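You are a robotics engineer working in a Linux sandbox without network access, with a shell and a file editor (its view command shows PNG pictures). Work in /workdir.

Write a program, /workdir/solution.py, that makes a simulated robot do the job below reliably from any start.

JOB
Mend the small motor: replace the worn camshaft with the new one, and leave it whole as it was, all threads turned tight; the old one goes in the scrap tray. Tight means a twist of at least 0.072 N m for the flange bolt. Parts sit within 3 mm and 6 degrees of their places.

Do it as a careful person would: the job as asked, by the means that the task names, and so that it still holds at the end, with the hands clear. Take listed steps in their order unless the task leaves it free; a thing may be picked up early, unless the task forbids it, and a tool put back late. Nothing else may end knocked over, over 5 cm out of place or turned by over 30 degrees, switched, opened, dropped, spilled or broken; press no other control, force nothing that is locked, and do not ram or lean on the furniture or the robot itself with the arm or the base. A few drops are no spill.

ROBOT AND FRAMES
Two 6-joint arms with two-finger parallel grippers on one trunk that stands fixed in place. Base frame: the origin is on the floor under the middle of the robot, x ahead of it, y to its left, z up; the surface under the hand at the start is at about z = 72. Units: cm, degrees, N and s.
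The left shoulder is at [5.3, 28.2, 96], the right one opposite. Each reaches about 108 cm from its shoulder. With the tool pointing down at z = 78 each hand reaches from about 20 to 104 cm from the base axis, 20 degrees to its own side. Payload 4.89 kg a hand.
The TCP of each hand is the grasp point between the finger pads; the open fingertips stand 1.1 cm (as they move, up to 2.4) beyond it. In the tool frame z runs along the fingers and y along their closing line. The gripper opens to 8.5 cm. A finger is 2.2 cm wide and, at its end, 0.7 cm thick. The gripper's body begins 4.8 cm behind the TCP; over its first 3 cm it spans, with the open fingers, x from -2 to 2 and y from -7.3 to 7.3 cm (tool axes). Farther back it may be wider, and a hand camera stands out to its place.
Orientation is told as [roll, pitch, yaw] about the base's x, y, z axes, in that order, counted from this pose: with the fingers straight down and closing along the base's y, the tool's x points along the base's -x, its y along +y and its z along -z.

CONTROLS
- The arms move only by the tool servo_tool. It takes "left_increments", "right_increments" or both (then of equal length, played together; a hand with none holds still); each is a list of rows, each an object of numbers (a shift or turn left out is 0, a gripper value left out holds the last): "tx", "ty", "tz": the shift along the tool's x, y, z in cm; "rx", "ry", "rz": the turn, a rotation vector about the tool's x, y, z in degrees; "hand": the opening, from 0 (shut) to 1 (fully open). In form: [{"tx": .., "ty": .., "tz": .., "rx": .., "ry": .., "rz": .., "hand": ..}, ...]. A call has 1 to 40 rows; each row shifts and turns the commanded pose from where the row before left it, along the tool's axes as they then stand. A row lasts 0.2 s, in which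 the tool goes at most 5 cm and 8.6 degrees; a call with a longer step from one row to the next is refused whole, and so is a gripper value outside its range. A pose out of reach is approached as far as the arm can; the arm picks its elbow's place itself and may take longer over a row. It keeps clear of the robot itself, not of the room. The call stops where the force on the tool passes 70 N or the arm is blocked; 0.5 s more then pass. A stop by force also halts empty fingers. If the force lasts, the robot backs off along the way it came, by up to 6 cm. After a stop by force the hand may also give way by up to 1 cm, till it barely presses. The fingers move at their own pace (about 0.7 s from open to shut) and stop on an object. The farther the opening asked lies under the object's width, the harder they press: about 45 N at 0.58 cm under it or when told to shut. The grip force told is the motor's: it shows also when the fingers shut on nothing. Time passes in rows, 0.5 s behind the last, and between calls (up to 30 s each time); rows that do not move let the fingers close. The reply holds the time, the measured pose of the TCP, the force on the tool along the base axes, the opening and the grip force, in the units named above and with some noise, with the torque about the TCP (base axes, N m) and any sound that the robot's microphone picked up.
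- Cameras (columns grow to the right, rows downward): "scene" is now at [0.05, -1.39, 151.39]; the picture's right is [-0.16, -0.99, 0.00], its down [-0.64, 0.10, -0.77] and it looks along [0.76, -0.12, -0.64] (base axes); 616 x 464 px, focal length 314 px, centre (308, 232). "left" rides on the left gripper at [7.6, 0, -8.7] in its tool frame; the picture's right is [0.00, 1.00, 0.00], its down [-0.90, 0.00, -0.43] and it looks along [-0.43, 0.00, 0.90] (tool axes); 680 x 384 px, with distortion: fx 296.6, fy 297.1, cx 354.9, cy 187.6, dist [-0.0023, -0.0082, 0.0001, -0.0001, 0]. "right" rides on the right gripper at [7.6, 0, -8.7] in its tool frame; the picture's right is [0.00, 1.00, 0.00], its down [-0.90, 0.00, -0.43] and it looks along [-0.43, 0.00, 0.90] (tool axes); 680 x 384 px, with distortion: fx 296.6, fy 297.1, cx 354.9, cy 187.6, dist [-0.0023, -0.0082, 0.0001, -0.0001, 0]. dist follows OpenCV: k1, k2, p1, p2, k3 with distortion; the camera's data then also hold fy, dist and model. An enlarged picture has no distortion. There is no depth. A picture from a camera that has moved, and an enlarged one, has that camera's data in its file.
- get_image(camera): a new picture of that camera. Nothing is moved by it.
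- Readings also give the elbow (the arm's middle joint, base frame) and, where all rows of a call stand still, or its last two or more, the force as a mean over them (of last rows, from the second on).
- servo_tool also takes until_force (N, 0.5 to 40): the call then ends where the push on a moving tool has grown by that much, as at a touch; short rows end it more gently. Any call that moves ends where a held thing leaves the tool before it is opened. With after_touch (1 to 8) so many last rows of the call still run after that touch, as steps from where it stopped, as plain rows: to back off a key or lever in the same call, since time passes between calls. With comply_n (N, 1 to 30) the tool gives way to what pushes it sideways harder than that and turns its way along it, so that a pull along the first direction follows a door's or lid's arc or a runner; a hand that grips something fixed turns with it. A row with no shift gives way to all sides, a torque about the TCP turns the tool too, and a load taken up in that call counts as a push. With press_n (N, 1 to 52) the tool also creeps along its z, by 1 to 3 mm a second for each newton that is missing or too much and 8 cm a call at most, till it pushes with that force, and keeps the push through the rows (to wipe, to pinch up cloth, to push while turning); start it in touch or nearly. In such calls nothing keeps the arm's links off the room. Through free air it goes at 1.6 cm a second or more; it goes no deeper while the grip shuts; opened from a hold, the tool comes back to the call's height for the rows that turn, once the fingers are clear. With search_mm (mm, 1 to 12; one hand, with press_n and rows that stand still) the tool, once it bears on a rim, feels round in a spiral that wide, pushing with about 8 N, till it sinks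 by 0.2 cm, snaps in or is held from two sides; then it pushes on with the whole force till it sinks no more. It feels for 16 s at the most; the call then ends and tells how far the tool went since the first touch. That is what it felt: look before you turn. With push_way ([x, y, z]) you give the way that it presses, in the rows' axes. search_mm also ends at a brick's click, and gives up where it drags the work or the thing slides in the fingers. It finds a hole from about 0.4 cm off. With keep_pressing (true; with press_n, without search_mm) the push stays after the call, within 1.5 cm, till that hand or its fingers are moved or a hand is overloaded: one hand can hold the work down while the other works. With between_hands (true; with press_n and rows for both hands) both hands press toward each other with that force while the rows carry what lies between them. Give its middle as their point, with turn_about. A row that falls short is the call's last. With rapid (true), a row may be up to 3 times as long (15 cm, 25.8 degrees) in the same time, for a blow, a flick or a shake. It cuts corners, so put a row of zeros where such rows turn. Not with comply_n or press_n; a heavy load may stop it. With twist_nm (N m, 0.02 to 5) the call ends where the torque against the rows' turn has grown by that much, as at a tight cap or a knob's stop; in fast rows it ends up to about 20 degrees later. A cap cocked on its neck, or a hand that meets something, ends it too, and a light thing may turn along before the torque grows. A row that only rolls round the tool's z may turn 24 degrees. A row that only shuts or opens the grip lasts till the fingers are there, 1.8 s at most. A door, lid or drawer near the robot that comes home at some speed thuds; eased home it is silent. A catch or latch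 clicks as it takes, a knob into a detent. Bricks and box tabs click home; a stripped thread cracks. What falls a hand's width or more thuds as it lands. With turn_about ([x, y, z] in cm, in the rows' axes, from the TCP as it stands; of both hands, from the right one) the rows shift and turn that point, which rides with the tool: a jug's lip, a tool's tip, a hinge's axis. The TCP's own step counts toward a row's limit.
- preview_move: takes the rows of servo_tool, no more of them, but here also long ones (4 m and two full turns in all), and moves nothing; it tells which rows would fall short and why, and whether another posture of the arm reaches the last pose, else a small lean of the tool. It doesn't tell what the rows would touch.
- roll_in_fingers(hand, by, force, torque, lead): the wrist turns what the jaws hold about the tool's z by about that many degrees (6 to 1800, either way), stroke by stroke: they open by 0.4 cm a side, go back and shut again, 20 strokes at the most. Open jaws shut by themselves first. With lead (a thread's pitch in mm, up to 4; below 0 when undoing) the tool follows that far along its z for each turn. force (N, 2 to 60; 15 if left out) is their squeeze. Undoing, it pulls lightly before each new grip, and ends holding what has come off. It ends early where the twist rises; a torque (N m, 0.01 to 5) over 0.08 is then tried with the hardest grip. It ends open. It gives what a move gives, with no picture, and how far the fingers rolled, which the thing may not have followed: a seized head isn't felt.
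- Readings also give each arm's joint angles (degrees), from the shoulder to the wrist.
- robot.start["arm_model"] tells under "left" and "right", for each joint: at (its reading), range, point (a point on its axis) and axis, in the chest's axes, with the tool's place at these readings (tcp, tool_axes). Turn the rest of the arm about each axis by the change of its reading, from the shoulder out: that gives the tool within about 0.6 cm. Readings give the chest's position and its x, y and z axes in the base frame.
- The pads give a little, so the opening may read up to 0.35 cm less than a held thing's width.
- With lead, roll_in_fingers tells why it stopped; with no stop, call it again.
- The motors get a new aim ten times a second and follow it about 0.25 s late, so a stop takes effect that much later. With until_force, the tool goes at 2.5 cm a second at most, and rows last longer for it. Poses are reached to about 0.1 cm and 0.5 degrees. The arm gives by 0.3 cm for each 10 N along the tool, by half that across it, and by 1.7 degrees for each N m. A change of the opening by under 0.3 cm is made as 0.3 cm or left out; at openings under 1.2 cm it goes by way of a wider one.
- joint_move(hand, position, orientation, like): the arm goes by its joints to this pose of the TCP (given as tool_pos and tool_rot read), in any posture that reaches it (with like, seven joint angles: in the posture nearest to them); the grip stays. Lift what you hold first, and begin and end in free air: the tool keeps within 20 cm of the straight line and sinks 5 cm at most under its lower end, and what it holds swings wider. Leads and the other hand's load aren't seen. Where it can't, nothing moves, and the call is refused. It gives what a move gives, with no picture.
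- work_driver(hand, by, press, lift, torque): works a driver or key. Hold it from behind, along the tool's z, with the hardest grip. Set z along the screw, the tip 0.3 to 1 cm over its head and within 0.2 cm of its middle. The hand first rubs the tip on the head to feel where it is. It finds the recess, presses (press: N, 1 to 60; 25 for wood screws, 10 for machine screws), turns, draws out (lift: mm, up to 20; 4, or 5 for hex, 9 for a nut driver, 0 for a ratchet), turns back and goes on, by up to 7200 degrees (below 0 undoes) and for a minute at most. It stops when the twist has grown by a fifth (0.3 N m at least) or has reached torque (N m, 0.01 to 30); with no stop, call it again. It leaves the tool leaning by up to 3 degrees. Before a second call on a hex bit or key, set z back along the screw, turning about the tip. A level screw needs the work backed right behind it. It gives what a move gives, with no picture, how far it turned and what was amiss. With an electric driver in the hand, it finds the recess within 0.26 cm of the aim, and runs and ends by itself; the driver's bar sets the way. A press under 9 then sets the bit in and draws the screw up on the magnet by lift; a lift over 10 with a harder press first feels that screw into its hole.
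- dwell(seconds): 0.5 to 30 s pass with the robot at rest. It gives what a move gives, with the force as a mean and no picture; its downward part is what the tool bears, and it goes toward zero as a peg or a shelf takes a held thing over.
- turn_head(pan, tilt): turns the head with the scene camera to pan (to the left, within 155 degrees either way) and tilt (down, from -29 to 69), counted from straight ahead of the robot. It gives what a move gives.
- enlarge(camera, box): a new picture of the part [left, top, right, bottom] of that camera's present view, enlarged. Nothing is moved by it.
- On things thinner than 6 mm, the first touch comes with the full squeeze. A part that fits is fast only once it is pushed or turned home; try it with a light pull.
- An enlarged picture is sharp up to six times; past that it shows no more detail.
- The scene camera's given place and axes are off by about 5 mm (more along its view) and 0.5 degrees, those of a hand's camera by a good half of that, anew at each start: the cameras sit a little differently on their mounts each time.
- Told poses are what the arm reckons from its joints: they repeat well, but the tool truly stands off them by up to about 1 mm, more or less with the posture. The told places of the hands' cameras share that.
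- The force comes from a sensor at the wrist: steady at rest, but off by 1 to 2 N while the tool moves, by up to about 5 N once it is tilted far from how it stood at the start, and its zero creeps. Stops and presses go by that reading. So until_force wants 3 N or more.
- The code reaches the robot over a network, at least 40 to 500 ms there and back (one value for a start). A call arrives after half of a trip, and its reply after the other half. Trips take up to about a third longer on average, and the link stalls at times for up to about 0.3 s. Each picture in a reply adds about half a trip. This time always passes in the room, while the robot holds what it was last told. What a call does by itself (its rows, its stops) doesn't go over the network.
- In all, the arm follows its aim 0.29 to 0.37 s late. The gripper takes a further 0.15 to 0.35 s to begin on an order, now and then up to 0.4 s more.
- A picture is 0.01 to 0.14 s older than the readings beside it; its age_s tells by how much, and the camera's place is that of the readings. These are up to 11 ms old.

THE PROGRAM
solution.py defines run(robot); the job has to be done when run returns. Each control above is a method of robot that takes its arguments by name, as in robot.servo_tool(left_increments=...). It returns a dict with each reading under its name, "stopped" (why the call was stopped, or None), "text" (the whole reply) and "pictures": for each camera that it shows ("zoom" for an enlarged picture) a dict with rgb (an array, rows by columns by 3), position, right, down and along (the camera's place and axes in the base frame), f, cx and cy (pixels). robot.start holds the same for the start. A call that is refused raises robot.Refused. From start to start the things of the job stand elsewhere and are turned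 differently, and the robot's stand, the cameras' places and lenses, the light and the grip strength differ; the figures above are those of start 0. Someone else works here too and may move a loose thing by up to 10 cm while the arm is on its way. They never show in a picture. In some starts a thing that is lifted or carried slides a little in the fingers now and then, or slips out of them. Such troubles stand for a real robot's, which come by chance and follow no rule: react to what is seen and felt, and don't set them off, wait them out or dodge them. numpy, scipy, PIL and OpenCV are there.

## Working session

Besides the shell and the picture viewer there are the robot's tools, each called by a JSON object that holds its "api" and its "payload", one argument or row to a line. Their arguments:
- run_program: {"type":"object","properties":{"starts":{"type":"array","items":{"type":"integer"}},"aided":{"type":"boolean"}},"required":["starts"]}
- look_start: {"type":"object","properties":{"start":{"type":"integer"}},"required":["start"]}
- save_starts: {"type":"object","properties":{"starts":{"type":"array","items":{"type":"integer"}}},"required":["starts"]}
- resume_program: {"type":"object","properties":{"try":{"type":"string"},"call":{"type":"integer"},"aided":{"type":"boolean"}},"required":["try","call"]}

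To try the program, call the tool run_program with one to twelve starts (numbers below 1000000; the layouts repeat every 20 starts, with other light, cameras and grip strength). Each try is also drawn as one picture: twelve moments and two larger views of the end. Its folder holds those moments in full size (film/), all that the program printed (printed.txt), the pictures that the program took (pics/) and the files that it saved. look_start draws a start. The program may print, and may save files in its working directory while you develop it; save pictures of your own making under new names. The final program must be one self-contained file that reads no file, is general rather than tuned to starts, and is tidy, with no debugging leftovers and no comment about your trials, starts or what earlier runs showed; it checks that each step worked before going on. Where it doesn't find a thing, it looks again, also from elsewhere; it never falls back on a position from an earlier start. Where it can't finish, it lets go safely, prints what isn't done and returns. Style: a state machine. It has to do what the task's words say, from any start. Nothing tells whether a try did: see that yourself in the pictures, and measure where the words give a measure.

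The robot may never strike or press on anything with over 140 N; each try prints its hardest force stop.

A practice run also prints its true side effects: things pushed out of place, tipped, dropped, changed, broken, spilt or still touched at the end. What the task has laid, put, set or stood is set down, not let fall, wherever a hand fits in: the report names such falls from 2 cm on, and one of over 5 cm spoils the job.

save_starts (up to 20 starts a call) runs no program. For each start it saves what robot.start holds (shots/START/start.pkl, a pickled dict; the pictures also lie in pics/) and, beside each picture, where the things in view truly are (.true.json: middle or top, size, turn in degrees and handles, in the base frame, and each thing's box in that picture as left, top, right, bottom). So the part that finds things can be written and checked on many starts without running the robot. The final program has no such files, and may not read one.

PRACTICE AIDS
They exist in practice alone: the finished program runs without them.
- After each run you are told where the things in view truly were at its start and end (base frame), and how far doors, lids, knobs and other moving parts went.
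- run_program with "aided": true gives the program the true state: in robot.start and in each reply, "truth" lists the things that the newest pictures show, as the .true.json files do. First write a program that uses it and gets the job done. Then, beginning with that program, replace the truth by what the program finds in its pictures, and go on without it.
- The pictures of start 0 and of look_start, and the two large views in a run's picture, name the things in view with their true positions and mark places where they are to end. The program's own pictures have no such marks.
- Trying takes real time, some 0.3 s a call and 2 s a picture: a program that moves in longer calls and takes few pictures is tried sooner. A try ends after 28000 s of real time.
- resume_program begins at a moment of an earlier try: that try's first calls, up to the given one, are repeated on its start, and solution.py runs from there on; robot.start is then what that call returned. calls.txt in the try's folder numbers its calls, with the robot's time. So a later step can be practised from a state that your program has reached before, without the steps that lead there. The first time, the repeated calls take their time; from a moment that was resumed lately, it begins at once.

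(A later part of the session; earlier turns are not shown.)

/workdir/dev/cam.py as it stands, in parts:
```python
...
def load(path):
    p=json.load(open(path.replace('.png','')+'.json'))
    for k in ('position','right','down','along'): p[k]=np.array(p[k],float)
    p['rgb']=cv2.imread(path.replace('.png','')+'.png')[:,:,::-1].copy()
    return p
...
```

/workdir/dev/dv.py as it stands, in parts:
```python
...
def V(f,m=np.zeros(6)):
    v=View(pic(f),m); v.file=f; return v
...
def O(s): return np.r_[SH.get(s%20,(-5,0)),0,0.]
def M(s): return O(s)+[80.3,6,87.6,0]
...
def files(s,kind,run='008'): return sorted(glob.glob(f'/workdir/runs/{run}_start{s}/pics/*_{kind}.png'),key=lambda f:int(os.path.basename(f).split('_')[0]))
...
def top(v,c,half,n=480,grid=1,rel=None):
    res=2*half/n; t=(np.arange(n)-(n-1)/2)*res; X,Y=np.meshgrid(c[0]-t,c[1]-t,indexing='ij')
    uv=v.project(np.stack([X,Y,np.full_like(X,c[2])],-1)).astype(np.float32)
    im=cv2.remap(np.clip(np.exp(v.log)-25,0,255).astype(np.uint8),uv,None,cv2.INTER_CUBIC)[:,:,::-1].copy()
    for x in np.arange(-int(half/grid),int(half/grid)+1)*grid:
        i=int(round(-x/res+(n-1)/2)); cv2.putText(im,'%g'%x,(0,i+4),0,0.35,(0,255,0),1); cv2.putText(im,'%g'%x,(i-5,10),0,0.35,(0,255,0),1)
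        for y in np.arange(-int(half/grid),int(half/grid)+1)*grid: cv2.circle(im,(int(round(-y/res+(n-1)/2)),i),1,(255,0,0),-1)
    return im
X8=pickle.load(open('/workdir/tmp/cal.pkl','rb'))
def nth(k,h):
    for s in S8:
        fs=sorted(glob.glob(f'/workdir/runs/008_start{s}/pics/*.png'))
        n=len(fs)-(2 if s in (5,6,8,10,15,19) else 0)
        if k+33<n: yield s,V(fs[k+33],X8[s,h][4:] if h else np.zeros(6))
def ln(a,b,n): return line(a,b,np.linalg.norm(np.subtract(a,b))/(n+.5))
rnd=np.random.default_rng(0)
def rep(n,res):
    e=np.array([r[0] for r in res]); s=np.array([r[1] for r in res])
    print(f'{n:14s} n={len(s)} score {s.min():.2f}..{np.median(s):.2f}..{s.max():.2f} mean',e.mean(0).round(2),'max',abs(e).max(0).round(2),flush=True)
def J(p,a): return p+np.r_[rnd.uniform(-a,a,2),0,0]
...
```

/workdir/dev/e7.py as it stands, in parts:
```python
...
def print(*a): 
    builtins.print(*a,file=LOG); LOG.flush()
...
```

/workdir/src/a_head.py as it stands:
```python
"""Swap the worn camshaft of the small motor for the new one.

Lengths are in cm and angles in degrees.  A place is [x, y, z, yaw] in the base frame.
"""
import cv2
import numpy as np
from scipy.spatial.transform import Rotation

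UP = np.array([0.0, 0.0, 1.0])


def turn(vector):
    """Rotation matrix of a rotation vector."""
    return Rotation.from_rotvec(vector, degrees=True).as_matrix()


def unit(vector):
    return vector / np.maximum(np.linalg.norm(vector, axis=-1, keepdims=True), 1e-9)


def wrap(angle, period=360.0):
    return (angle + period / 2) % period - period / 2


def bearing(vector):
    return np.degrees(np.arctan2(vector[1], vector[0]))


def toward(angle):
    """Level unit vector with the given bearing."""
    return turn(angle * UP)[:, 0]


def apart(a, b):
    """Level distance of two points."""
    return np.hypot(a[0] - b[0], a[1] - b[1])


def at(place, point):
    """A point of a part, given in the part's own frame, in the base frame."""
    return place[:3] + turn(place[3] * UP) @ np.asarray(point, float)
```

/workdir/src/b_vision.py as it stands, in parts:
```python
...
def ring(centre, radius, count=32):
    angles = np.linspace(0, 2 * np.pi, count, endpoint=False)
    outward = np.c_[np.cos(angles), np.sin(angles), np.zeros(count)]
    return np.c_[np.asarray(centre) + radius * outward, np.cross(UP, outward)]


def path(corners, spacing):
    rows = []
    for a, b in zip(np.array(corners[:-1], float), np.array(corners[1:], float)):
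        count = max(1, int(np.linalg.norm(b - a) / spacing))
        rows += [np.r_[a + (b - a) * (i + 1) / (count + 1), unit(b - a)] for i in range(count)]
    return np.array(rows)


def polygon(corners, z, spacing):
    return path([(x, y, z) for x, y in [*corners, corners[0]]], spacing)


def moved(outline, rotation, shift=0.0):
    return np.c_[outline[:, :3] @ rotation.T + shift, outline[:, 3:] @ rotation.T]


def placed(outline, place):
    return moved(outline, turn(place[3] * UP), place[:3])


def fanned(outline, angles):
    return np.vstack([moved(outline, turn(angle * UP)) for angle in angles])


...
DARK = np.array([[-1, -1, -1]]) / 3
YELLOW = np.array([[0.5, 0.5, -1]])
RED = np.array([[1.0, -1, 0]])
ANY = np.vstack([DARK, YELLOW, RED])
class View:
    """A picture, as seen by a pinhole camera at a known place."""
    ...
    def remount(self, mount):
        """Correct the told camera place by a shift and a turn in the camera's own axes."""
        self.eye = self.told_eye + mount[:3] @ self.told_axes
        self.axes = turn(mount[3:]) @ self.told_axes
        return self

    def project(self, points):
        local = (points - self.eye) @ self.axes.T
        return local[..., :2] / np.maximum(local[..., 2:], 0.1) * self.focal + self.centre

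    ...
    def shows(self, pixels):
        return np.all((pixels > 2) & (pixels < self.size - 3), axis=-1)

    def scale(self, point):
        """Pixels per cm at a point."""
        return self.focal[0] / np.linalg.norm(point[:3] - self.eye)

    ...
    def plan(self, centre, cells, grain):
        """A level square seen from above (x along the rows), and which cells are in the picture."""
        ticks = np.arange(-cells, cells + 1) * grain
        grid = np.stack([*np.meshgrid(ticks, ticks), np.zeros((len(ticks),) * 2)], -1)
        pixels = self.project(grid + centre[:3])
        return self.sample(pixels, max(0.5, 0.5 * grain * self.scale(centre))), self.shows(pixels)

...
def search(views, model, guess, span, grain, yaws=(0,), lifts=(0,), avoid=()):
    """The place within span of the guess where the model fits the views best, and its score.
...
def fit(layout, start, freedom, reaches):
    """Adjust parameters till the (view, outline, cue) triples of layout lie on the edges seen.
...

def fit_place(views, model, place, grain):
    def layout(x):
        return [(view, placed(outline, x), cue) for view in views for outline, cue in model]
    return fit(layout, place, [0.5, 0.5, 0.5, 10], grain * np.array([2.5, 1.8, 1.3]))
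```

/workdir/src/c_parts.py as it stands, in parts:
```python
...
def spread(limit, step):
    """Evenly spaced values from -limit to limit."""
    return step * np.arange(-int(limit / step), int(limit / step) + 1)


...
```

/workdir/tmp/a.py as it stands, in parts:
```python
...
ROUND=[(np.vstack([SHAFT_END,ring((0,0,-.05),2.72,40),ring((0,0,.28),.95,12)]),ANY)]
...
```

View /workdir/tmp/m1.png

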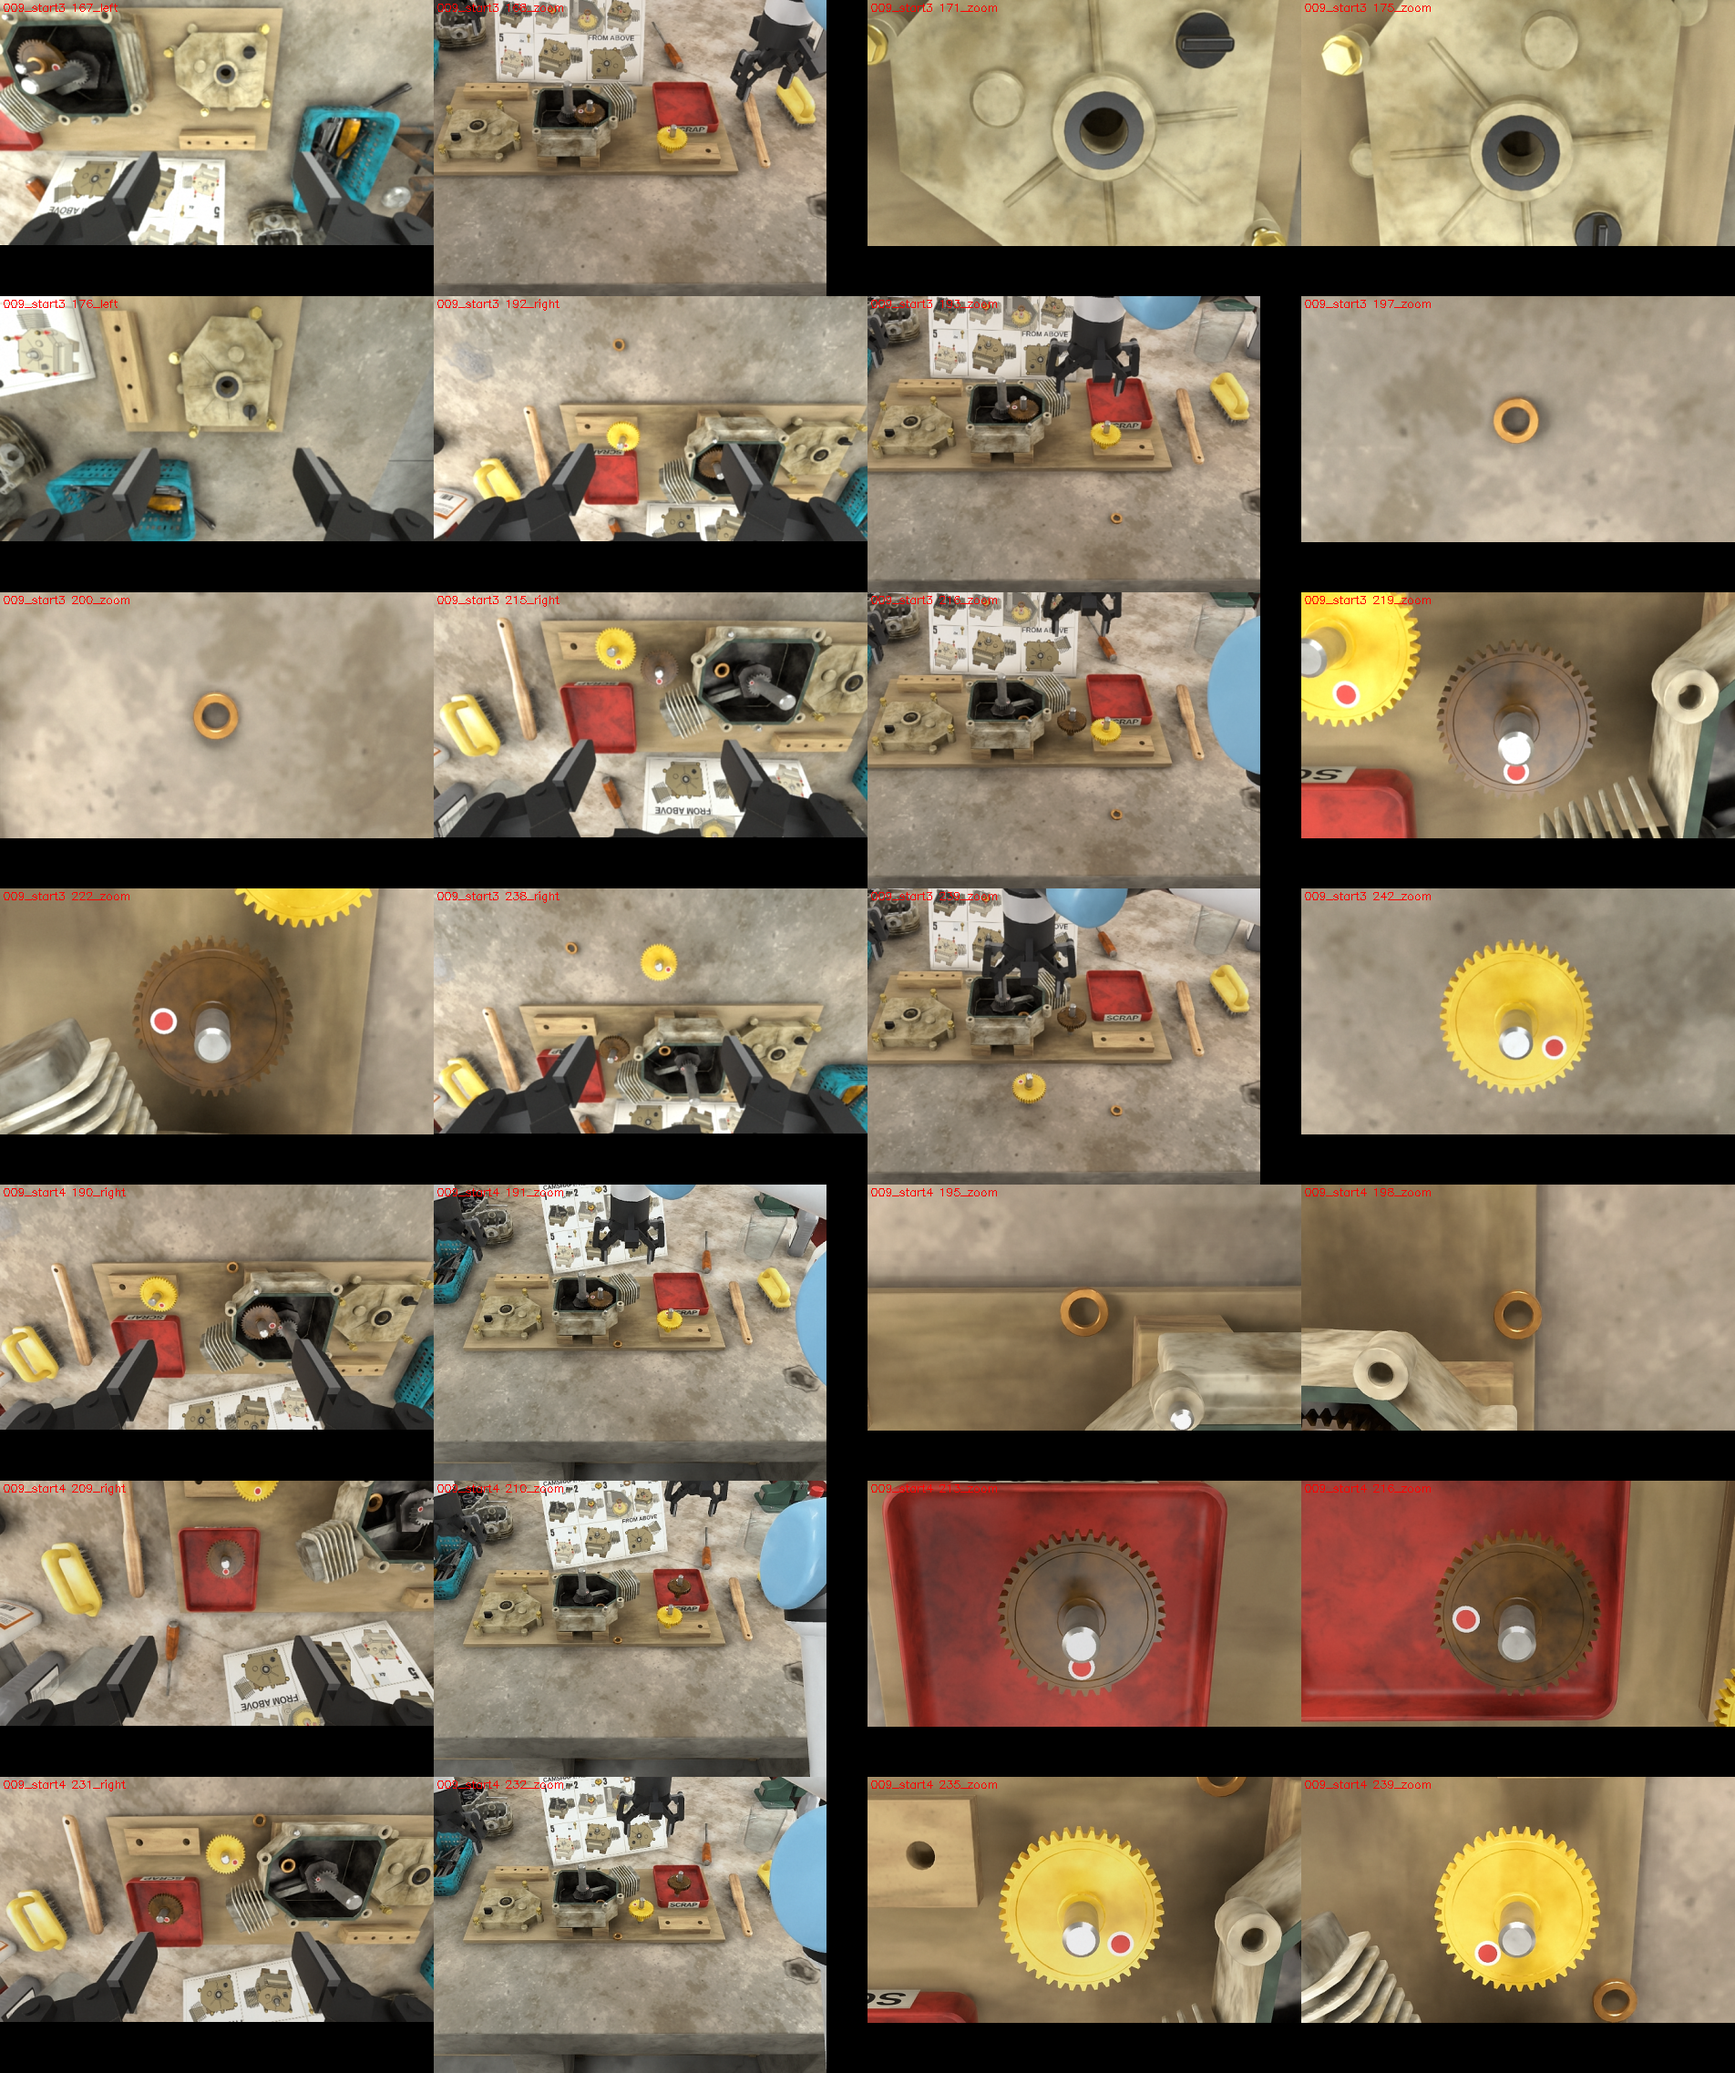

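```bash
cd /workdir && sed -i 's/def ln(a,b,n): return line(a,b,/def ln(a,b,n): return path([a,b],/' dev/dv.py && cat >> tmp/a.py <<'E'
res={}
for s in range(3,9):
    T={m[0]:np.array(eval(m[1])) for m in re.findall(r'T (thrust collar|worn camshaft|new camshaft) (\[.*?\])',open(f'runs/009_start{s}/log.txt').read())}
    z=files(s,'zoom','009')[-9:]; w=files(s,'right','009')[-3:]; m=X8[s,R][4:]
    for i,(n,dz,sk,g,mod) in enumerate((('thrust collar',.3,COLLAR_SKETCH,.12,COLLAR_MODEL),('worn camshaft',1.53,WORN_SKETCH,.2,ROUND),('new camshaft',1.53,NEW_SKETCH,.2,ROUND))):
        P0=np.r_[T[n]+[0,0,dz],0]+O(s); v=V(w[i],m); vs=[V(f,m) for f in z[3*i+1:3*i+3]]
        av=[(O(s)+new,3)] if i==1 else []
        p,sc=search([v],sk,J(P0,3),13,g,avoid=av); res.setdefault(n[:4]+' sketch',[]).append((p-P0,sc))
        p,sc=search([v],sk,J(P0,3),13,g,avoid=av+[(P0,2.5)]); res.setdefault(n[:4]+' sk neg',[]).append((p-P0,sc))
        t=time.time(); p,sc=search(vs,mod,J(P0,1)+[0,0,.8,0],1.5,.06,lifts=spread(1.5,.3)); p=fit_place(vs,mod,p,.05);  sc=search(vs,mod,p,0,.04)[1]; res.setdefault(n[:4]+' two',[]).append((p-P0,sc))
print(time.time()-t)
for k in res: rep(k,res[k])
E
time python3 tmp/a.py
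```

```text
inner [ 6.494  6.051  5.202  6.938 -4.951  6.949 -6.438  5.44  -6.418 -5.692 -3.282 -8.985  1.987 -9.195  6.532 -3.793 -2.806]
groove [-0.02   2.715  0.274  0.951]
case           n=9 score 0.69..0.81..0.87 mean [-0.01  0.01 -0.    0.03] max [0.05 0.04 0.06 0.08]
case           n=9 score 0.68..0.78..0.78 mean [-0.    0.03 -0.02 -0.  ] max [0.04 0.08 0.07 0.15]
worn           n=9 score 0.58..0.68..0.72 mean [-0.01  0.04  0.    0.  ] max [0.09 0.16 0.   0.  ]
  round+dot    n=9 score 0.81..0.99..0.99 mean [-0.01  0.05  0.04  0.07] max [0.04 0.09 0.09 1.  ]
  teeth+dot    n=9 score 0.81..0.99..0.99 mean [-0.02  0.04 -0.   -0.2 ] max [0.11 0.11 0.13 2.84]
worn13         n=9 score 0.51..0.54..0.72 mean [0.09 0.03 0.   0.  ] max [0.16 0.28 0.   0.  ]
  round+dot    n=9 score 0.15..0.23..0.32 mean [ 0.06  0.05  0.05 -0.  ] max [0.11 0.29 0.14 0.  ]
  teeth+dot    n=9 score 0.15..0.23..0.32 mean [0.06 0.03 0.03 0.2 ] max [0.14 0.3  0.16 0.52]
new in         n=9 score 0.63..0.67..0.78 mean [-0.   -0.04  0.    0.  ] max [0.11 0.1  0.   0.  ]
  round+dot    n=9 score 0.60..0.98..1.00 mean [-0.02  0.02  0.06  0.04] max [0.1  0.05 0.21 1.15]
  teeth+dot    n=9 score 0.60..0.98..1.00 mean [-0.03  0.    0.08  0.13] max [0.07 0.06 0.19 2.36]
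new            n=9 score 0.52..0.55..0.78 mean [-0.05 -0.15  0.    0.  ] max [0.28 0.25 0.   0.  ]
  round+dot    n=9 score 0.11..0.56..0.99 mean [-0.02 -0.13  0.1  -8.43] max [  0.26   0.25   0.18 128.19]
  teeth+dot    n=9 score 0.11..0.56..0.99 mean [-0.06 -0.15  0.01 -8.83] max [  0.28   0.32   0.14 128.9 ]
none           n=9 score 0.27..0.31..0.49 mean [-0.44 -0.49  0.    0.  ] max [1.56 0.92 0.   0.  ]
  round+dot    n=9 score 0.21..0.36..0.54 mean [-0.45 -0.49  0.02 42.38] max [ 1.58  0.92  0.12 74.65]
  teeth+dot    n=9 score 0.21..0.36..0.54 mean [-0.44 -0.49  0.03 42.57] max [ 1.56  0.92  0.07 74.84]
0.34048986434936523
thru sketch    n=6 score 0.41..0.79..0.98 mean [1.02 2.   0.   0.  ] max [ 6.35 11.46  0.    0.  ]
thru sk neg    n=6 score 0.16..0.44..0.60 mean [ 6.16 -2.9   0.    0.  ] max [11.73 14.71  0.    0.  ]
thru two       n=6 score 0.87..0.90..0.92 mean [-0.03  0.   -0.09 -0.  ] max [0.08 0.12 0.28 0.  ]
worn sketch    n=6 score 0.65..0.91..0.94 mean [-0.09 -0.01  0.    0.  ] max [0.16 0.14 0.   0.  ]
worn sk neg    n=6 score 0.32..0.39..0.44 mean [3.97 0.48 0.   0.  ] max [11.27 11.28  0.    0.  ]
worn two       n=6 score 0.61..0.68..0.73 mean [-0.    0.    0.03 -0.  ] max [0.09 0.06 0.12 0.01]
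new  sketch    n=6 score 0.48..0.93..0.98 mean [-0.51  0.34  0.    0.  ] max [2.52 1.47 0.   0.  ]
new  sk neg    n=6 score 0.37..0.41..0.47 mean [-2.69  1.2   0.    0.  ] max [2.88 1.76 0.   0.  ]
new  two       n=6 score 0.49..0.68..0.71 mean [ 0.    0.02 -0.02 -0.  ] max [0.11 0.06 0.15 0.01]
real	0m48.115s
user	0m48.181s
sys	0m0.420s
```

```bash
cd /workdir && cat > tmp/a.py <<'E'
exec(open('dev/dv.py').read())
cam=(79.09,1.18,84.43,76); new=(75.5,-17.5,80.23,10)
FL=np.vstack([path([(3.05,-.16,0),(3.38,-.05,0)],1),path([(3.38,.05,0),(3.05,.16,0)],1)])
FULL=[(np.vstack([fanned(FL,(np.arange(44)+.5)*360/44),SHAFT_END,ring((0,0,-.02),2.715,40)]),ANY),(ring((2.09,0,-.1),.39,40),RED)]
RIM=[(np.vstack([ring((0,0,-.1),3.25,48),ring((0,0,3.15),.65,16)]),ANY),(ring((2.09,0,-.1),.39,24),RED)]
def loc(vs,g,lifts):
    p,s1=search(vs,RIM[:1],g,1.5,.18,lifts=lifts)
    p,s1=search(vs,RIM,p,.5,.12,spread(179,4)); a=p
    p,s2=search(vs,FULL,p,.3,.035,spread(6,1.5),lifts=(0,) if len(vs)==1 else spread(.45,.15)); b=p
    p=fit_place(vs,FULL,p,.035)
    return (a,s1),(b,s2),(p,search(vs,FULL,p,0,.035)[1])
for n,k,P in (('worn',7,cam),('new in',27,cam),('new',21,new),('none',19,cam)):
    out=[]
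    for s,v in nth(k,R):
        P0=O(s)+P+np.r_[(X8[s,R][:4]-M(s))[:3],0]; out.append([(p-P0,sc) for p,sc in loc([v],J(P0,1),(0,))])
    for i in range(3): rep(n+str(i),[o[i] for o in out])
for i,n in ((1,'worn camshaft'),(2,'new camshaft')):
    out=[]
    for s in range(3,9):
        m=re.search(r'T %s (\[.*?\]) \[.*?\] (\S+)'%n,open(f'runs/009_start{s}/log.txt').read()); P0=np.r_[eval(m[1]),float(m[2])]+O(s)+[0,0,1.53,0]
        vs=[V(f,X8[s,R][4:]) for f in files(s,'zoom','009')[-9:][3*i+1:3*i+3]]; t=time.time()
        out.append([(p-P0,sc) for p,sc in loc(vs,J(P0,1)+[0,0,.8,30],spread(2,.4))])
    for i in range(3): rep(n[:4]+str(i),[o[i] for o in out])
print(time.time()-t)
E
time python3 tmp/a.py
```

```text
worn0          n=9 score 0.70..0.73..0.77 mean [0.16 0.02 0.   3.11] max [0.25 0.09 0.   4.  ]
worn1          n=9 score 0.55..0.57..0.59 mean [-0.01  0.03  0.    0.11] max [0.05 0.07 0.   2.  ]
worn2          n=9 score 0.54..0.57..0.61 mean [-0.03  0.04  0.12  0.32] max [0.1  0.06 0.29 1.16]
new in0        n=9 score 0.75..0.79..0.82 mean [-0.04  0.06  0.   -2.22] max [0.2  0.15 0.   8.  ]
new in1        n=9 score 0.53..0.57..0.60 mean [-0.01 -0.    0.   -0.56] max [0.06 0.05 0.   3.5 ]
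new in2        n=9 score 0.54..0.59..0.66 mean [-0.05  0.02  0.13 -0.4 ] max [0.12 0.04 0.3  2.64]
new0           n=9 score 0.67..0.73..0.75 mean [-0.03  0.19  0.   -5.78] max [ 0.15  0.31  0.   12.  ]
new1           n=9 score 0.42..0.55..0.56 mean [ 0.01 -0.01  0.   -1.61] max [0.08 0.13 0.   6.  ]
new2           n=9 score 0.44..0.56..0.58 mean [ 0.03  0.04  0.11 -1.06] max [0.1  0.1  0.15 5.53]
none0          n=9 score 0.42..0.49..0.52 mean [-1.29 -0.06  0.   -4.  ] max [ 1.39  0.22  0.   36.  ]
none1          n=9 score 0.15..0.16..0.19 mean [-1.39  0.05  0.   -5.33] max [ 1.57  0.29  0.   40.5 ]
none2          n=9 score 0.13..0.15..0.18 mean [-1.39  0.05  0.01 -5.34] max [ 1.55  0.29  0.08 40.48]
worn0          n=6 score 0.68..0.74..0.85 mean [-0.01 -0.12  0.07  3.33] max [0.18 0.27 0.4  6.  ]
worn1          n=6 score 0.51..0.54..0.56 mean [0.   0.01 0.09 0.33] max [0.08 0.08 0.15 1.5 ]
worn2          n=6 score 0.52..0.54..0.57 mean [0.   0.01 0.03 0.19] max [0.09 0.06 0.12 0.56]
new 0          n=6 score 0.66..0.76..0.84 mean [ 0.02 -0.1   0.07  2.67] max [0.25 0.17 0.4  6.  ]
new 1          n=6 score 0.55..0.56..0.58 mean [ 0.01  0.04  0.04 -0.33] max [0.11 0.13 0.15 2.  ]
new 2          n=6 score 0.56..0.57..0.58 mean [0.01 0.02 0.03 0.13] max [0.11 0.1  0.2  1.64]
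2.4182000160217285
real	0m44.157s
user	0m44.005s
sys	0m0.165s
```

```bash
cd /workdir && python3 - <<'E'
s=open('src/a_head.py').read()
s=s.replace('''Lengths are in cm and angles in degrees.  A place is [x, y, z, yaw] in the base frame.
"""
import cv2''','''The left hand undoes the four bolts, which stay standing in the cover, and lifts the cover aside.
The right hand takes off the thrust collar, lays the worn camshaft in the scrap tray, fits the new
one dot to dot and puts the collar back.  The left hand closes the cover and tightens the bolts.

Lengths are in cm and angles in degrees.  A place is [x, y, z, yaw] in the base frame; a pose of a
hand is the place of its fingertips followed by its lean, a turn about x and y.
"""
from collections import Counter
from dataclasses import dataclass
from enum import Enum

import cv2''')
s+='''def raised(place, height):
    return np.r_[place[:2], place[2] + height, place[3:]]


def levelled(place, z):
    return np.r_[place[:2], z, place[3:]]


def spread(limit, step):
    """Evenly spaced values from -limit to limit."""
    return step * np.arange(-int(limit / step), int(limit / step) + 1)


'''
open('src/a_head.py','w').write(s)
s=open('src/b_vision.py').read()
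s=s[:s.index('def fit_place')]
open('src/b_vision.py','w').write(s)
E
cat > src/c_parts.py <<'E'
# ------------------------------------------------------------------ the parts
# The motor's frame, which the cover shares, lies on the crank's axis in the cover's top face.
# A camshaft's lies in the top face of its gear, with x toward the red dot; the others' on their top.

BOLT_HEADS = [(7.68, -4.23, 1.0), (-7.55, 6.66, 1.0), (-3.78, -10.11, 1.0), (5.77, 8.09, 1.0)]
WALL_OUTSIDE = [(7.15, 6.44), (5.61, 7.56), (-5.65, 7.55), (-7.0, 6.37), (-7.0, -5.94),
                (-3.55, -9.55), (2.25, -9.8), (7.14, -4.03)]
WALL_INSIDE = [(6.49, 6.05), (5.2, 6.94), (-4.95, 6.95), (-6.44, 5.44), (-6.42, -5.69),
               (-3.28, -8.98), (1.99, -9.2), (6.53, -3.79)]
CAM_SEAT = (-1.21, -4.82, -3.17)
COLLAR_SEAT = 0.89      # over the gear's face
CRANK_TOP = 4.4
MOTOR_HEIGHT = 14.1     # of the cover's face over the board
BOARD_HEIGHT = 1.5
TRAY_HEIGHT = 3.2       # of its rim over the board
THREAD_LENGTH = 0.75
THREAD_PITCH = 0.125

COVER_MODEL = [
    (np.vstack([polygon(WALL_OUTSIDE, 0, 0.6), ring((*CAM_SEAT[:2], 0.61), 1.25, 12),
                fanned(polygon([(3, -0.14), (6, -0.14), (6, 0.14), (3, 0.14)], 0.15, 0.9),
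                       (3.9, 50.1, 96.2, 186.4, -50.8))]), ANY),
    (np.vstack([ring((0, 0, 1.44), 1.77, 40), ring((-3.82, 4.22, 0.99), 1.14, 28)]), DARK)]
CASE_MODEL = [
    (np.vstack([ring((x, y, -2.8), 0.94, 12) for x, y, _ in BOLT_HEADS]
               + [ring((0, 0, CRANK_TOP), 0.8, 12)]), ANY),
    (np.vstack([polygon(WALL_OUTSIDE, -2.8, 0.6), polygon(WALL_INSIDE, -2.8, 0.6)]), DARK)]
BOLT_MODEL = [
    (np.vstack([polygon([0.68 * toward(angle)[:2] for angle in range(0, 360, 60)], 0, 0.1),
                ring((0, 0, -0.79), 0.85, 24)]), ANY)]
COLLAR_MODEL = [(np.vstack([ring((0, 0, 0), 1.19), ring((0, 0, 0), 0.75)]), ANY)]
COPPER_RING = [(ring((0, 0, -0.2), 1.22), YELLOW), (ring((0, 0, -0.2), 0.66, 20), -YELLOW)]
TOOTH = np.vstack([path([(3.05, -0.16, 0), (3.38, -0.05, 0)], 1),
                   path([(3.38, 0.05, 0), (3.05, 0.16, 0)], 1)])
CAM_DOT = [(ring((2.09, 0, -0.1), 0.39), RED)]
CAM_MODEL = CAM_DOT + [
    (np.vstack([fanned(TOOTH, (np.arange(44) + 0.5) * 360 / 44), ring((0, 0, -0.02), 2.72, 40),
                ring((0, 0, 3.28), 0.54, 24), ring((0, 0, 3.07), 0.7, 24)]), ANY)]
SHAFT_END = [(ring((0, 0, 3.15), 0.65, 16), ANY)]
GEAR = SHAFT_END + [(ring((0, 0, -0.2), 3.27, 48), ANY)]
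YELLOW_GEAR = SHAFT_END + [(ring((0, 0, -0.2), 3.27, 48), YELLOW)]
CAM_PASSES = [(GEAR, 0.18, [0]), (GEAR + CAM_DOT, 0.12, spread(179, 5)),
              (CAM_MODEL, 0.035, spread(13.5, 1.5))]
CRANK_DOT = [(ring((0, 0, -0.08), 0.22), RED)]
TRAY_MODEL = [(polygon([(8.4, -7.3), (8.4, 7.3), (-8.4, 7.3), (-8.4, -7.3)], 0, 0.8), RED)]


@dataclass(frozen=True, eq=False)
class Part:
    name: str
    radius: float           # what a picture of it has to show
    hover: float            # height of the fingertips over it for a close look
    passes: list            # (model, grain, yaws) from coarse to fine
    least: float            # score from which it counts as seen
    sketch: tuple = ()      # (model, grain, yaws) to spot it from afar
    width: float = 0.0      # between the fingers
    opening: float = 8.5    # of the fingers round it
    depth: float = 0.0      # of the fingertips under its origin, in the grip
    top: float = 0.0        # its height over its origin
    foot: float = 0.0       # its origin's height over what it stands on
    carry: float = 0.0      # its height over the motor's origin on the way


CASE = Part('open case', 12, 8.5, [(CASE_MODEL, 0.1, spread(4.5, 1.5))], 0.5)
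BOLT = Part('bolt', 2.5, 3.5, [(BOLT_MODEL, 0.07, spread(30, 10)), (BOLT_MODEL, 0.03, spread(9, 3))],
            0.42, width=1.2, opening=2.1, depth=0.6)
COVER = Part('cover', 12, 8.5, [(COVER_MODEL, 0.2, spread(9, 3)), (COVER_MODEL, 0.08, spread(2, 1))],
             0.42, (COVER_MODEL, 0.25, spread(179, 3)),
             width=4.8, opening=5.7, depth=-0.1, top=2.4, foot=2.8, carry=9.3)
COLLAR = Part('collar', 3.5, 5, [(COLLAR_MODEL, 0.07, [0]), (COLLAR_MODEL, 0.035, [0])],
              0.45, (COPPER_RING, 0.12, [0]),
              width=2.4, opening=3.6, depth=0.7, foot=0.6, carry=5.9)
WORN, NEW = (Part(name, 6, 7.5, CAM_PASSES, 0.33, (gear, 0.2, [0]),
                  width=1.4, opening=2.6, depth=-0.8, top=3.3, foot=6.33, carry=6.5)
             for name, gear in (('worn camshaft', GEAR), ('new camshaft', YELLOW_GEAR)))


def locate(views, part, guess):
    """The place of a part that lies within about 2 cm of the guess, and how well it shows."""
    place, span = guess, 2.0
    for model, grain, yaws in part.passes:
        place, _ = search(views, model, place, span, grain, yaws, spread(span, 4 * grain))
        span = 3.5 * grain

    def layout(x):
        return [(view, placed(outline, x), cue) for view in views for outline, cue in model]

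    place = fit(layout, place, [0.5, 0.5, 0.5, 10], grain * np.array([2.5, 1.8, 1.3]))
    return search(views, model, place, 0, grain)


def finger_model(gap):
    """The pale strips on the sides of the fully open fingers, in the tool's frame."""
    strips, ends = [], []
    for side in (1, -1):
        inner, outer = side * (gap / 2 + 0.184), side * (gap / 2 + 0.712)
        corners = [(inner, 0.746), (inner, -2.67), (outer, -2.67), (outer, -0.75)]
        strips.append(path([(1.095, y, z) for y, z in corners[::side]], 0.1))
        ends.append(path([(1.095, inner, 0.746), (1.095, outer, 0.746)], 0.07))
    return [(np.vstack(strips), -DARK), (np.vstack(ends), ANY)]


def calibrate_mount(views, fingers, motor):
    """A hand camera's mount, the motor's place and its score, from views of cover and fingers.

    fingers holds the finger model for each view, in the base frame.
    """
    middle = np.r_[fingers[0][0][0][:, :3].mean(0), 0]
    model = [(moved(outline, np.eye(3), -middle[:3]), cue) for outline, cue in fingers[0]]
    seen, _ = search([views[0].remount(np.zeros(6))], model, middle, 1.2, 0.04,
                     lifts=spread(1.4, 0.15))
    mount = np.r_[views[0].told_axes @ (middle - seen)[:3], 0, 0, 0]
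    views = [view.remount(mount) for view in views]
    motor, _ = search(views, COVER_MODEL, motor, 4, 0.15, spread(4.5, 1.5), spread(3, 0.5))

    def layout(x):
        cover = [(placed(outline, x), cue) for outline, cue in COVER_MODEL]
        return [(view.remount(x[4:]), *piece)
                for view, hand in zip(views, fingers) for piece in cover + hand]

    x = fit(layout, np.r_[motor, mount], [1, 1, 1, 3] + [0.3] * 6, (0.3, 0.2, 0.15, 0.1, 0.1))
    return (x[4:], *search([view.remount(x[4:]) for view in views], COVER_MODEL, x[:4], 0, 0.08))


def clutter(view, place, radius):
    """The share of a level square that shows strong edges."""
    image, seen = view.plan(place, int(radius / 0.3), 0.3)
    edges = np.linalg.norm(np.gradient(image, axis=(0, 1)), axis=(0, 3)) > 0.15
    return np.mean(edges | ~seen)


def tray_filling(view, tray):
    """The share of the tray's inside that is not red."""
    redness = view.plan(tray, 30, 0.2)[0] @ RED[0]
    return np.mean(redness < 0.6 * np.median(redness))


E
cat > src/d_hand.py <<'E'
# ------------------------------------------------------------------ the robot

FINGERS_DOWN = np.diag([-1.0, 1.0, -1.0])
FULL_GAP = 8.5
FINGERTIP = 2.4         # beyond the TCP
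WRIST_LIMIT = 170
STILL = [{}, {}]


class Trouble(Exception):
    """A step did not work."""


class Rig:
    """The robot, its latest readings and its cameras."""

    def __init__(self, robot):
        self.robot, self.reading = robot, robot.start

    def call(self, control, **arguments):
        self.reading = getattr(self.robot, control)(**arguments)

    def picture(self, camera, mount):
        return View(self.robot.get_image(camera=camera)['pictures'][camera], mount)

    def close_up(self, camera, mount, whole, point, radius):
        """A new picture of what lies round a point; whole is the camera's full view."""
        half = np.maximum(radius * whole.scale(point) / whole.size[1], 1 / 12) * whole.size
        if half[1] > 0.4 * whole.size[1]:
            return self.picture(camera, mount)
        middle = np.clip(whole.project(point[:3]), half, whole.size - half)
        box = [int(edge) for edge in np.r_[middle - half, middle + half]]
        return View(self.robot.enlarge(camera=camera, box=box)['pictures']['zoom'], mount)

    def gaze(self, point, radius):
        """Turn the head to a point and take a picture of what lies round it."""
        sight = point[:3] - self.robot.start['pictures']['scene']['position']
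        tilt = np.degrees(np.arctan2(-sight[2], np.hypot(*sight[:2])))
        self.call('turn_head', pan=float(bearing(sight)), tilt=float(min(tilt, 68)))
        return self.close_up('scene', np.zeros(6), self.picture('scene', np.zeros(6)), point, radius)


class Hand:
    """One arm with its gripper and camera."""

    def __init__(self, rig, side):
        self.rig, self.side = rig, side
        self.sign = 1 if side == 'left' else -1
        self.shoulder = np.array([6.0, 42.0 * self.sign, 96.0])
        self.rest = np.array([55.0, 38.0 * self.sign, 104, 0, 0, 0])
        self.mount = np.zeros(6)
        self.load = None
        self.lens = View(rig.reading['pictures'][side], self.mount)     # kept in the tool's frame
        self.lens.eye = (self.lens.eye - self.read('tool_pos')) @ self.axes
        self.lens.axes = self.lens.axes @ self.axes

    def read(self, name):
        return np.array(self.rig.reading[f'{self.side}_{name}'], float)

    @property
    def axes(self):
        told = Rotation.from_euler('xyz', self.read('tool_rot'), degrees=True)
        return told.as_matrix() @ FINGERS_DOWN

    @property
    def wrist(self):
        return self.sign * self.read('joint angles')[6]

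    @property
    def pose(self):
        axes = self.axes
        lean = unit(np.cross(axes[:, 2], UP)) * np.degrees(np.arccos(min(-axes[2, 2], 1)))
        rough = self.wrist - self.sign * self.read('joint angles')[0]
        yaw = rough + wrap(bearing(turn(-lean) @ -axes[:, 0]) - rough)
        return np.r_[self.read('tool_pos') + FINGERTIP * axes[:, 2], yaw, lean[:2]]

    def heading(self, point):
        """The yaw at which the wrist is in the middle of its range, over a point."""
        offset = np.arcsin(13.3 / max(apart(point, self.shoulder), 13.3))
        return bearing(point[:2] - self.shoulder[:2]) + self.sign * np.degrees(offset)

    def pose_at(self, point, yaw=None):
        """The pose with the fingertips at a point, as upright as the arm's reach allows."""
        heading = self.heading(point)
        for angle in np.arange(0, 30, 0.25):
            lean = angle * toward(heading - 90)
            back = turn(lean) @ UP
            flange = point[:3] + 26.6 * back
            ahead = toward(self.heading(flange))
            span = flange - 10 * unit(np.cross(np.cross(UP, ahead), back)) - self.shoulder
            if np.hypot(span @ ahead, span[2]) < 81.3:
                break
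        return np.r_[point[:3], heading if yaw is None else yaw, lean[:2]]

    def play(self, rows, **limits):
        """Run rows; tells whether one of the limits ended them."""
        for first in range(0, len(rows), 40):
            self.rig.call('servo_tool', **{f'{self.side}_increments': rows[first:first + 40]}, **limits)
            stopped = self.rig.reading['stopped']
            if self.load and ('left the tool' in str(stopped) or not self.holds(self.load)):
                raise Trouble(f'the {self.load.name} slipped out of the fingers')
            if stopped and not limits:
                raise Trouble(f'the {self.side} hand was stopped: {stopped}')
            if stopped:
                return True
        return False

    def move(self, pose, gap=None, pace=3.5, touch=None):
        """Go straight to a pose, pace cm a row; with touch (N), tells whether it met something."""
        start, heading = self.pose, self.heading(pose)
        way = pose - start
        way[3] = heading + np.clip(wrap(pose[3] - heading), -WRIST_LIMIT, WRIST_LIMIT) - start[3]
        count = int(max(np.linalg.norm(way[:3]) / pace, np.linalg.norm(way[3:]) / 8)) + 1
        shares = np.ones(count) if touch or count == 1 else np.r_[0.3, 0.7, np.ones(count - 1), 0.6, 0.25]
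        position, axes, rows = self.read('tool_pos'), self.axes, []
        for share in np.cumsum(shares) / shares.sum():
            step = start + share * way
            next_axes = turn([*step[4:], 0]) @ turn(step[3] * UP) @ FINGERS_DOWN
            next_position = step[:3] - FINGERTIP * next_axes[:, 2]
            row = np.r_[(next_position - position) @ axes,
                        Rotation.from_matrix(axes.T @ next_axes).as_rotvec(degrees=True)]
            rows.append(dict(zip(('tx', 'ty', 'tz', 'rx', 'ry', 'rz'), row.tolist())))
            position, axes = next_position, next_axes
        if gap is not None:
            rows[0]['hand'] = gap / FULL_GAP
        return self.play(rows, **({'until_force': touch} if touch else {}))

    def settle(self, pose):
        """Take up what a move has fallen short of a pose."""
        for _ in range(2):
            miss = self.pose - pose
            if np.linalg.norm(miss[:3]) > 0.06 or np.linalg.norm(wrap(miss[3:])) > 0.5:
                self.move(pose)

    def grip(self, gap):
        self.play([{'hand': gap / FULL_GAP}])

    def holds(self, part):
        return abs(self.read('finger_gap') - part.width) < 0.3 and self.read('grasp_force') > 5

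    def spin(self, angle, rise=0.0, pace=24, **limits):
        """Roll anticlockwise, as seen from above."""
        count = int(abs(angle) / pace) + 1
        return self.play([{'rz': float(-angle / count), 'tz': float(-rise / count)}] * count, **limits)

    def look(self, point, radius):
        self.play(STILL)
        local = (point[:3] - self.read('tool_pos')) @ self.axes
        return self.rig.close_up(self.side, self.mount, self.lens, local, radius)


class Spanner:
    """A hand that turns a bolt by the flats of its head, stroke by stroke."""

    STROKE_END = 150
    TIGHT = 0.15        # N m; twice what is asked, to stand clear of the sensor's noise

    def __init__(self, hand, head):
        self.hand = hand
        self.pose = levelled(hand.pose_at(raised(head, 0.6), head[3]), head[2] - BOLT.depth)
        self.pose[3] = hand.pose[3] + wrap(head[3] - hand.pose[3], 60)
        self.turned = 0.0
        self.idle_twist = 0.0
        hand.move(raised(self.pose, 1.3), gap=BOLT.opening)
        hand.settle(raised(self.pose, 1.3))
        if hand.move(self.pose, pace=0.25, touch=5):
            raise Trouble('the fingers do not go over the head of the bolt')

    def stroke(self, angle, pace=24, **limits):
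        """Take a fresh grip and turn by up to angle; tells whether a limit ended the stroke."""
        hand, way = self.hand, np.sign(angle)
        back = -way * 60 * ((WRIST_LIMIT - 8 + way * hand.wrist) // 60)
        hand.grip(BOLT.opening)
        hand.spin(back)
        self.pose[3] += back
        hand.settle(self.pose)
        self.idle_twist = hand.read('wrist_torque')[2]
        hand.grip(0)
        if not hand.holds(BOLT):
            raise Trouble('the fingers have missed the bolt')
        angle = way * min(abs(angle), self.STROKE_END - way * hand.wrist)
        stopped = hand.spin(angle, angle / 360 * THREAD_PITCH, pace, **limits)
        self.follow()
        return stopped

    def follow(self):
        angle = self.hand.pose[3] - self.pose[3]
        self.pose[2:4] += angle / 360 * THREAD_PITCH, angle
        self.turned += angle

    def run(self, angle, **limits):
        """Turn on by angle in quick strokes, or till a limit ends one."""
        goal = self.turned + angle
        for _ in range(int(abs(angle) / 240) + 1):
            if abs(goal - self.turned) < 20 or self.stroke(goal - self.turned, **limits):
                return

    def is_free(self):
        """Whether the gripped bolt follows a light pull."""
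        self.hand.play([{'tz': -0.3}] + STILL)
        pull = -self.hand.read('force')[2]
        self.hand.play([{'tz': 0.3}])
        return pull < 2.5

    def is_tight(self):
        """Whether the gripped bolt, turned on in small steps, comes to bear the full twist."""
        for _ in range(10):
            self.hand.play([{'rz': 2.0}] + 2 * STILL)
            self.follow()
            if self.hand.read('wrist_torque')[2] - self.idle_twist > self.TIGHT:
                return True
        return False

    def let_go(self):
        self.hand.grip(BOLT.opening)
        self.hand.move(raised(self.pose, 1.5))


E
cat > src/e_job.py <<'E'
# ------------------------------------------------------------------ the job

BENCH_HEIGHT = 72
ATTEMPTS = 5


class State(Enum):
    """The steps in their order; each is done by the method of Repair that bears its name."""
    SURVEY = 'find the motor, the new camshaft and the scrap tray'
    CALIBRATE = 'measure the motor with the hand cameras'
    UNDO_BOLT = 'undo the bolts'
    REMOVE_COVER = 'take off the cover'
    REMOVE_COLLAR = 'take off the thrust collar'
    SCRAP_WORN = 'lay the worn camshaft in the scrap tray'
    FIT_NEW = 'fit the new camshaft'
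    FIT_COLLAR = 'put the thrust collar back'
    FIT_COVER = 'put the cover back'
    TIGHTEN_BOLT = 'tighten the bolts'
    WITHDRAW = 'take the hands clear'


class Repair:
    def __init__(self, robot):
        self.rig = Rig(robot)
        self.left, self.right = Hand(self.rig, 'left'), Hand(self.rig, 'right')
        self.motor = np.array([0, 0, BENCH_HEIGHT + BOARD_HEIGHT + MOTOR_HEIGHT, 0])
        self.tray = None
        self.places = {part: [] for part in (COVER, COLLAR, WORN, NEW)}     # likeliest first
        self.parking = {}
        self.bolts = []     # still to be undone, or to be tightened

    def run(self):
        state, failures = State.SURVEY, Counter()
        troubles = (Trouble, self.rig.robot.Refused)
        while state:
            try:
                state = getattr(self, state.name.lower())()
            except troubles as trouble:
                print(f'Trying to {state.value}: {trouble}.')
                failures[state] += 1
                try:
                    self.free_hands()
                except troubles as further:
                    print(f'Freeing the hands: {further}.')
                if failures[state] >= ATTEMPTS:
                    return self.give_up(state)
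        print('The motor is mended.')

    def give_up(self, state):
        try:
            self.withdraw()
        except (Trouble, self.rig.robot.Refused) as trouble:
            print(f'Taking the hands clear: {trouble}.')
        steps = list(State)
        print('Not done: ' + '; '.join(step.value for step in steps[steps.index(state):-1]) + '.')

    # ---- states

    def survey(self):
        self.withdraw()
        for spot in ((75, 0), (75, 35), (75, -35), (45, 0), (100, 0)):
            guess = np.r_[spot, self.motor[2], 0]
            guess, _ = search([self.rig.gaze(guess, 25)], COVER_MODEL, guess, 22, 0.3, spread(179, 4))
            self.motor, score = search([self.rig.gaze(guess, 12)], COVER_MODEL, guess, 2, 0.15, spread(5, 1))
            if score > 0.44:
                break
        else:
            raise Trouble('the motor is not to be seen')
        view = self.rig.gaze(levelled(self.motor, self.board), 33)
        self.tray, score = search([view], TRAY_MODEL, levelled(self.motor, self.board + TRAY_HEIGHT),
                                  40, 0.6, spread(89, 4))
        if score < 0.7:
            raise Trouble('the scrap tray is not to be seen')
        spare, _ = search([view], YELLOW_GEAR, levelled(self.motor, self.board + NEW.foot), 35, 0.3)
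        self.places[NEW] = [spare]
        bench = -MOTOR_HEIGHT - BOARD_HEIGHT
        for part, spots in ((COVER, [(1.7, 22.5, -MOTOR_HEIGHT), (-20, 20, bench)]),
                            (COLLAR, [(-21, -8, bench), (-21, 0, bench)]),
                            (WORN, [(-17, -30, bench), (-25, -30, bench)]),
                            (NEW, [(-17, -20, bench), (-25, -20, bench)])):
            spots = [np.r_[at(self.motor, spot), self.motor[3]] for spot in spots]
            clearest = min(spots, key=lambda spot: max(clutter(view, spot, 0.7 * part.radius), 0.05))
            self.parking[part] = raised(clearest, part.foot)
        return State.CALIBRATE

    def calibrate(self):
        for hand in (self.right, self.left):
            views, fingers = [], []
            for swing, offset in ((0, (0, 0, 14)), (110, (2, 2, 9.5)), (-110, (2, -3, 9.5))):
                point = self.motor[:3] + offset
                self.travel(hand, hand.pose_at(point, hand.heading(point) + swing), FULL_GAP)
                views.append(hand.look(self.motor, 20))
                fingers.append([(moved(outline, hand.axes, hand.read('tool_pos')), cue)
                                for outline, cue in finger_model(hand.read('finger_gap'))])
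            mount, motor, score = calibrate_mount(views, fingers, self.motor)
            if score < 0.5:
                raise Trouble(f'the {hand.side} camera does not show the motor clearly')
            hand.mount, self.motor = mount, motor
        self.bolts = list(BOLT_HEADS)
        return State.UNDO_BOLT

    def undo_bolt(self):
        head, rise = self.next_bolt()
        spanner = Spanner(self.left, head)
        spanner.run(360 * max(THREAD_LENGTH - rise, 0) / THREAD_PITCH + 180)
        for _ in range(5):
            if spanner.is_free():
                break
            spanner.stroke(300)
        else:
            raise Trouble('a bolt does not come free')
        spanner.let_go()
        self.bolts.pop(0)
        return State.UNDO_BOLT if self.bolts else State.REMOVE_COVER

    def remove_cover(self):
        self.expect(COVER, self.motor, likeliest=False)
        place = self.find(self.left, COVER)
        grip = self.take(self.left, COVER, place, place[3] + 12)
        self.set_down(self.left, grip, self.parking[COVER])
        return State.REMOVE_COLLAR

    def remove_collar(self):
        self.motor = self.measure(self.right, CASE, self.motor)
        self.expect(COLLAR, raised(self.cam_seat, COLLAR_SEAT), likeliest=False)
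        self.set_down(self.right, self.take_collar(), self.parking[COLLAR])
        return State.SCRAP_WORN

    def scrap_worn(self):
        hand = self.right
        self.tray, score = search([self.overlook(hand, self.tray)], TRAY_MODEL, self.tray, 12, 0.3, spread(30, 3))
        if score < 0.7:
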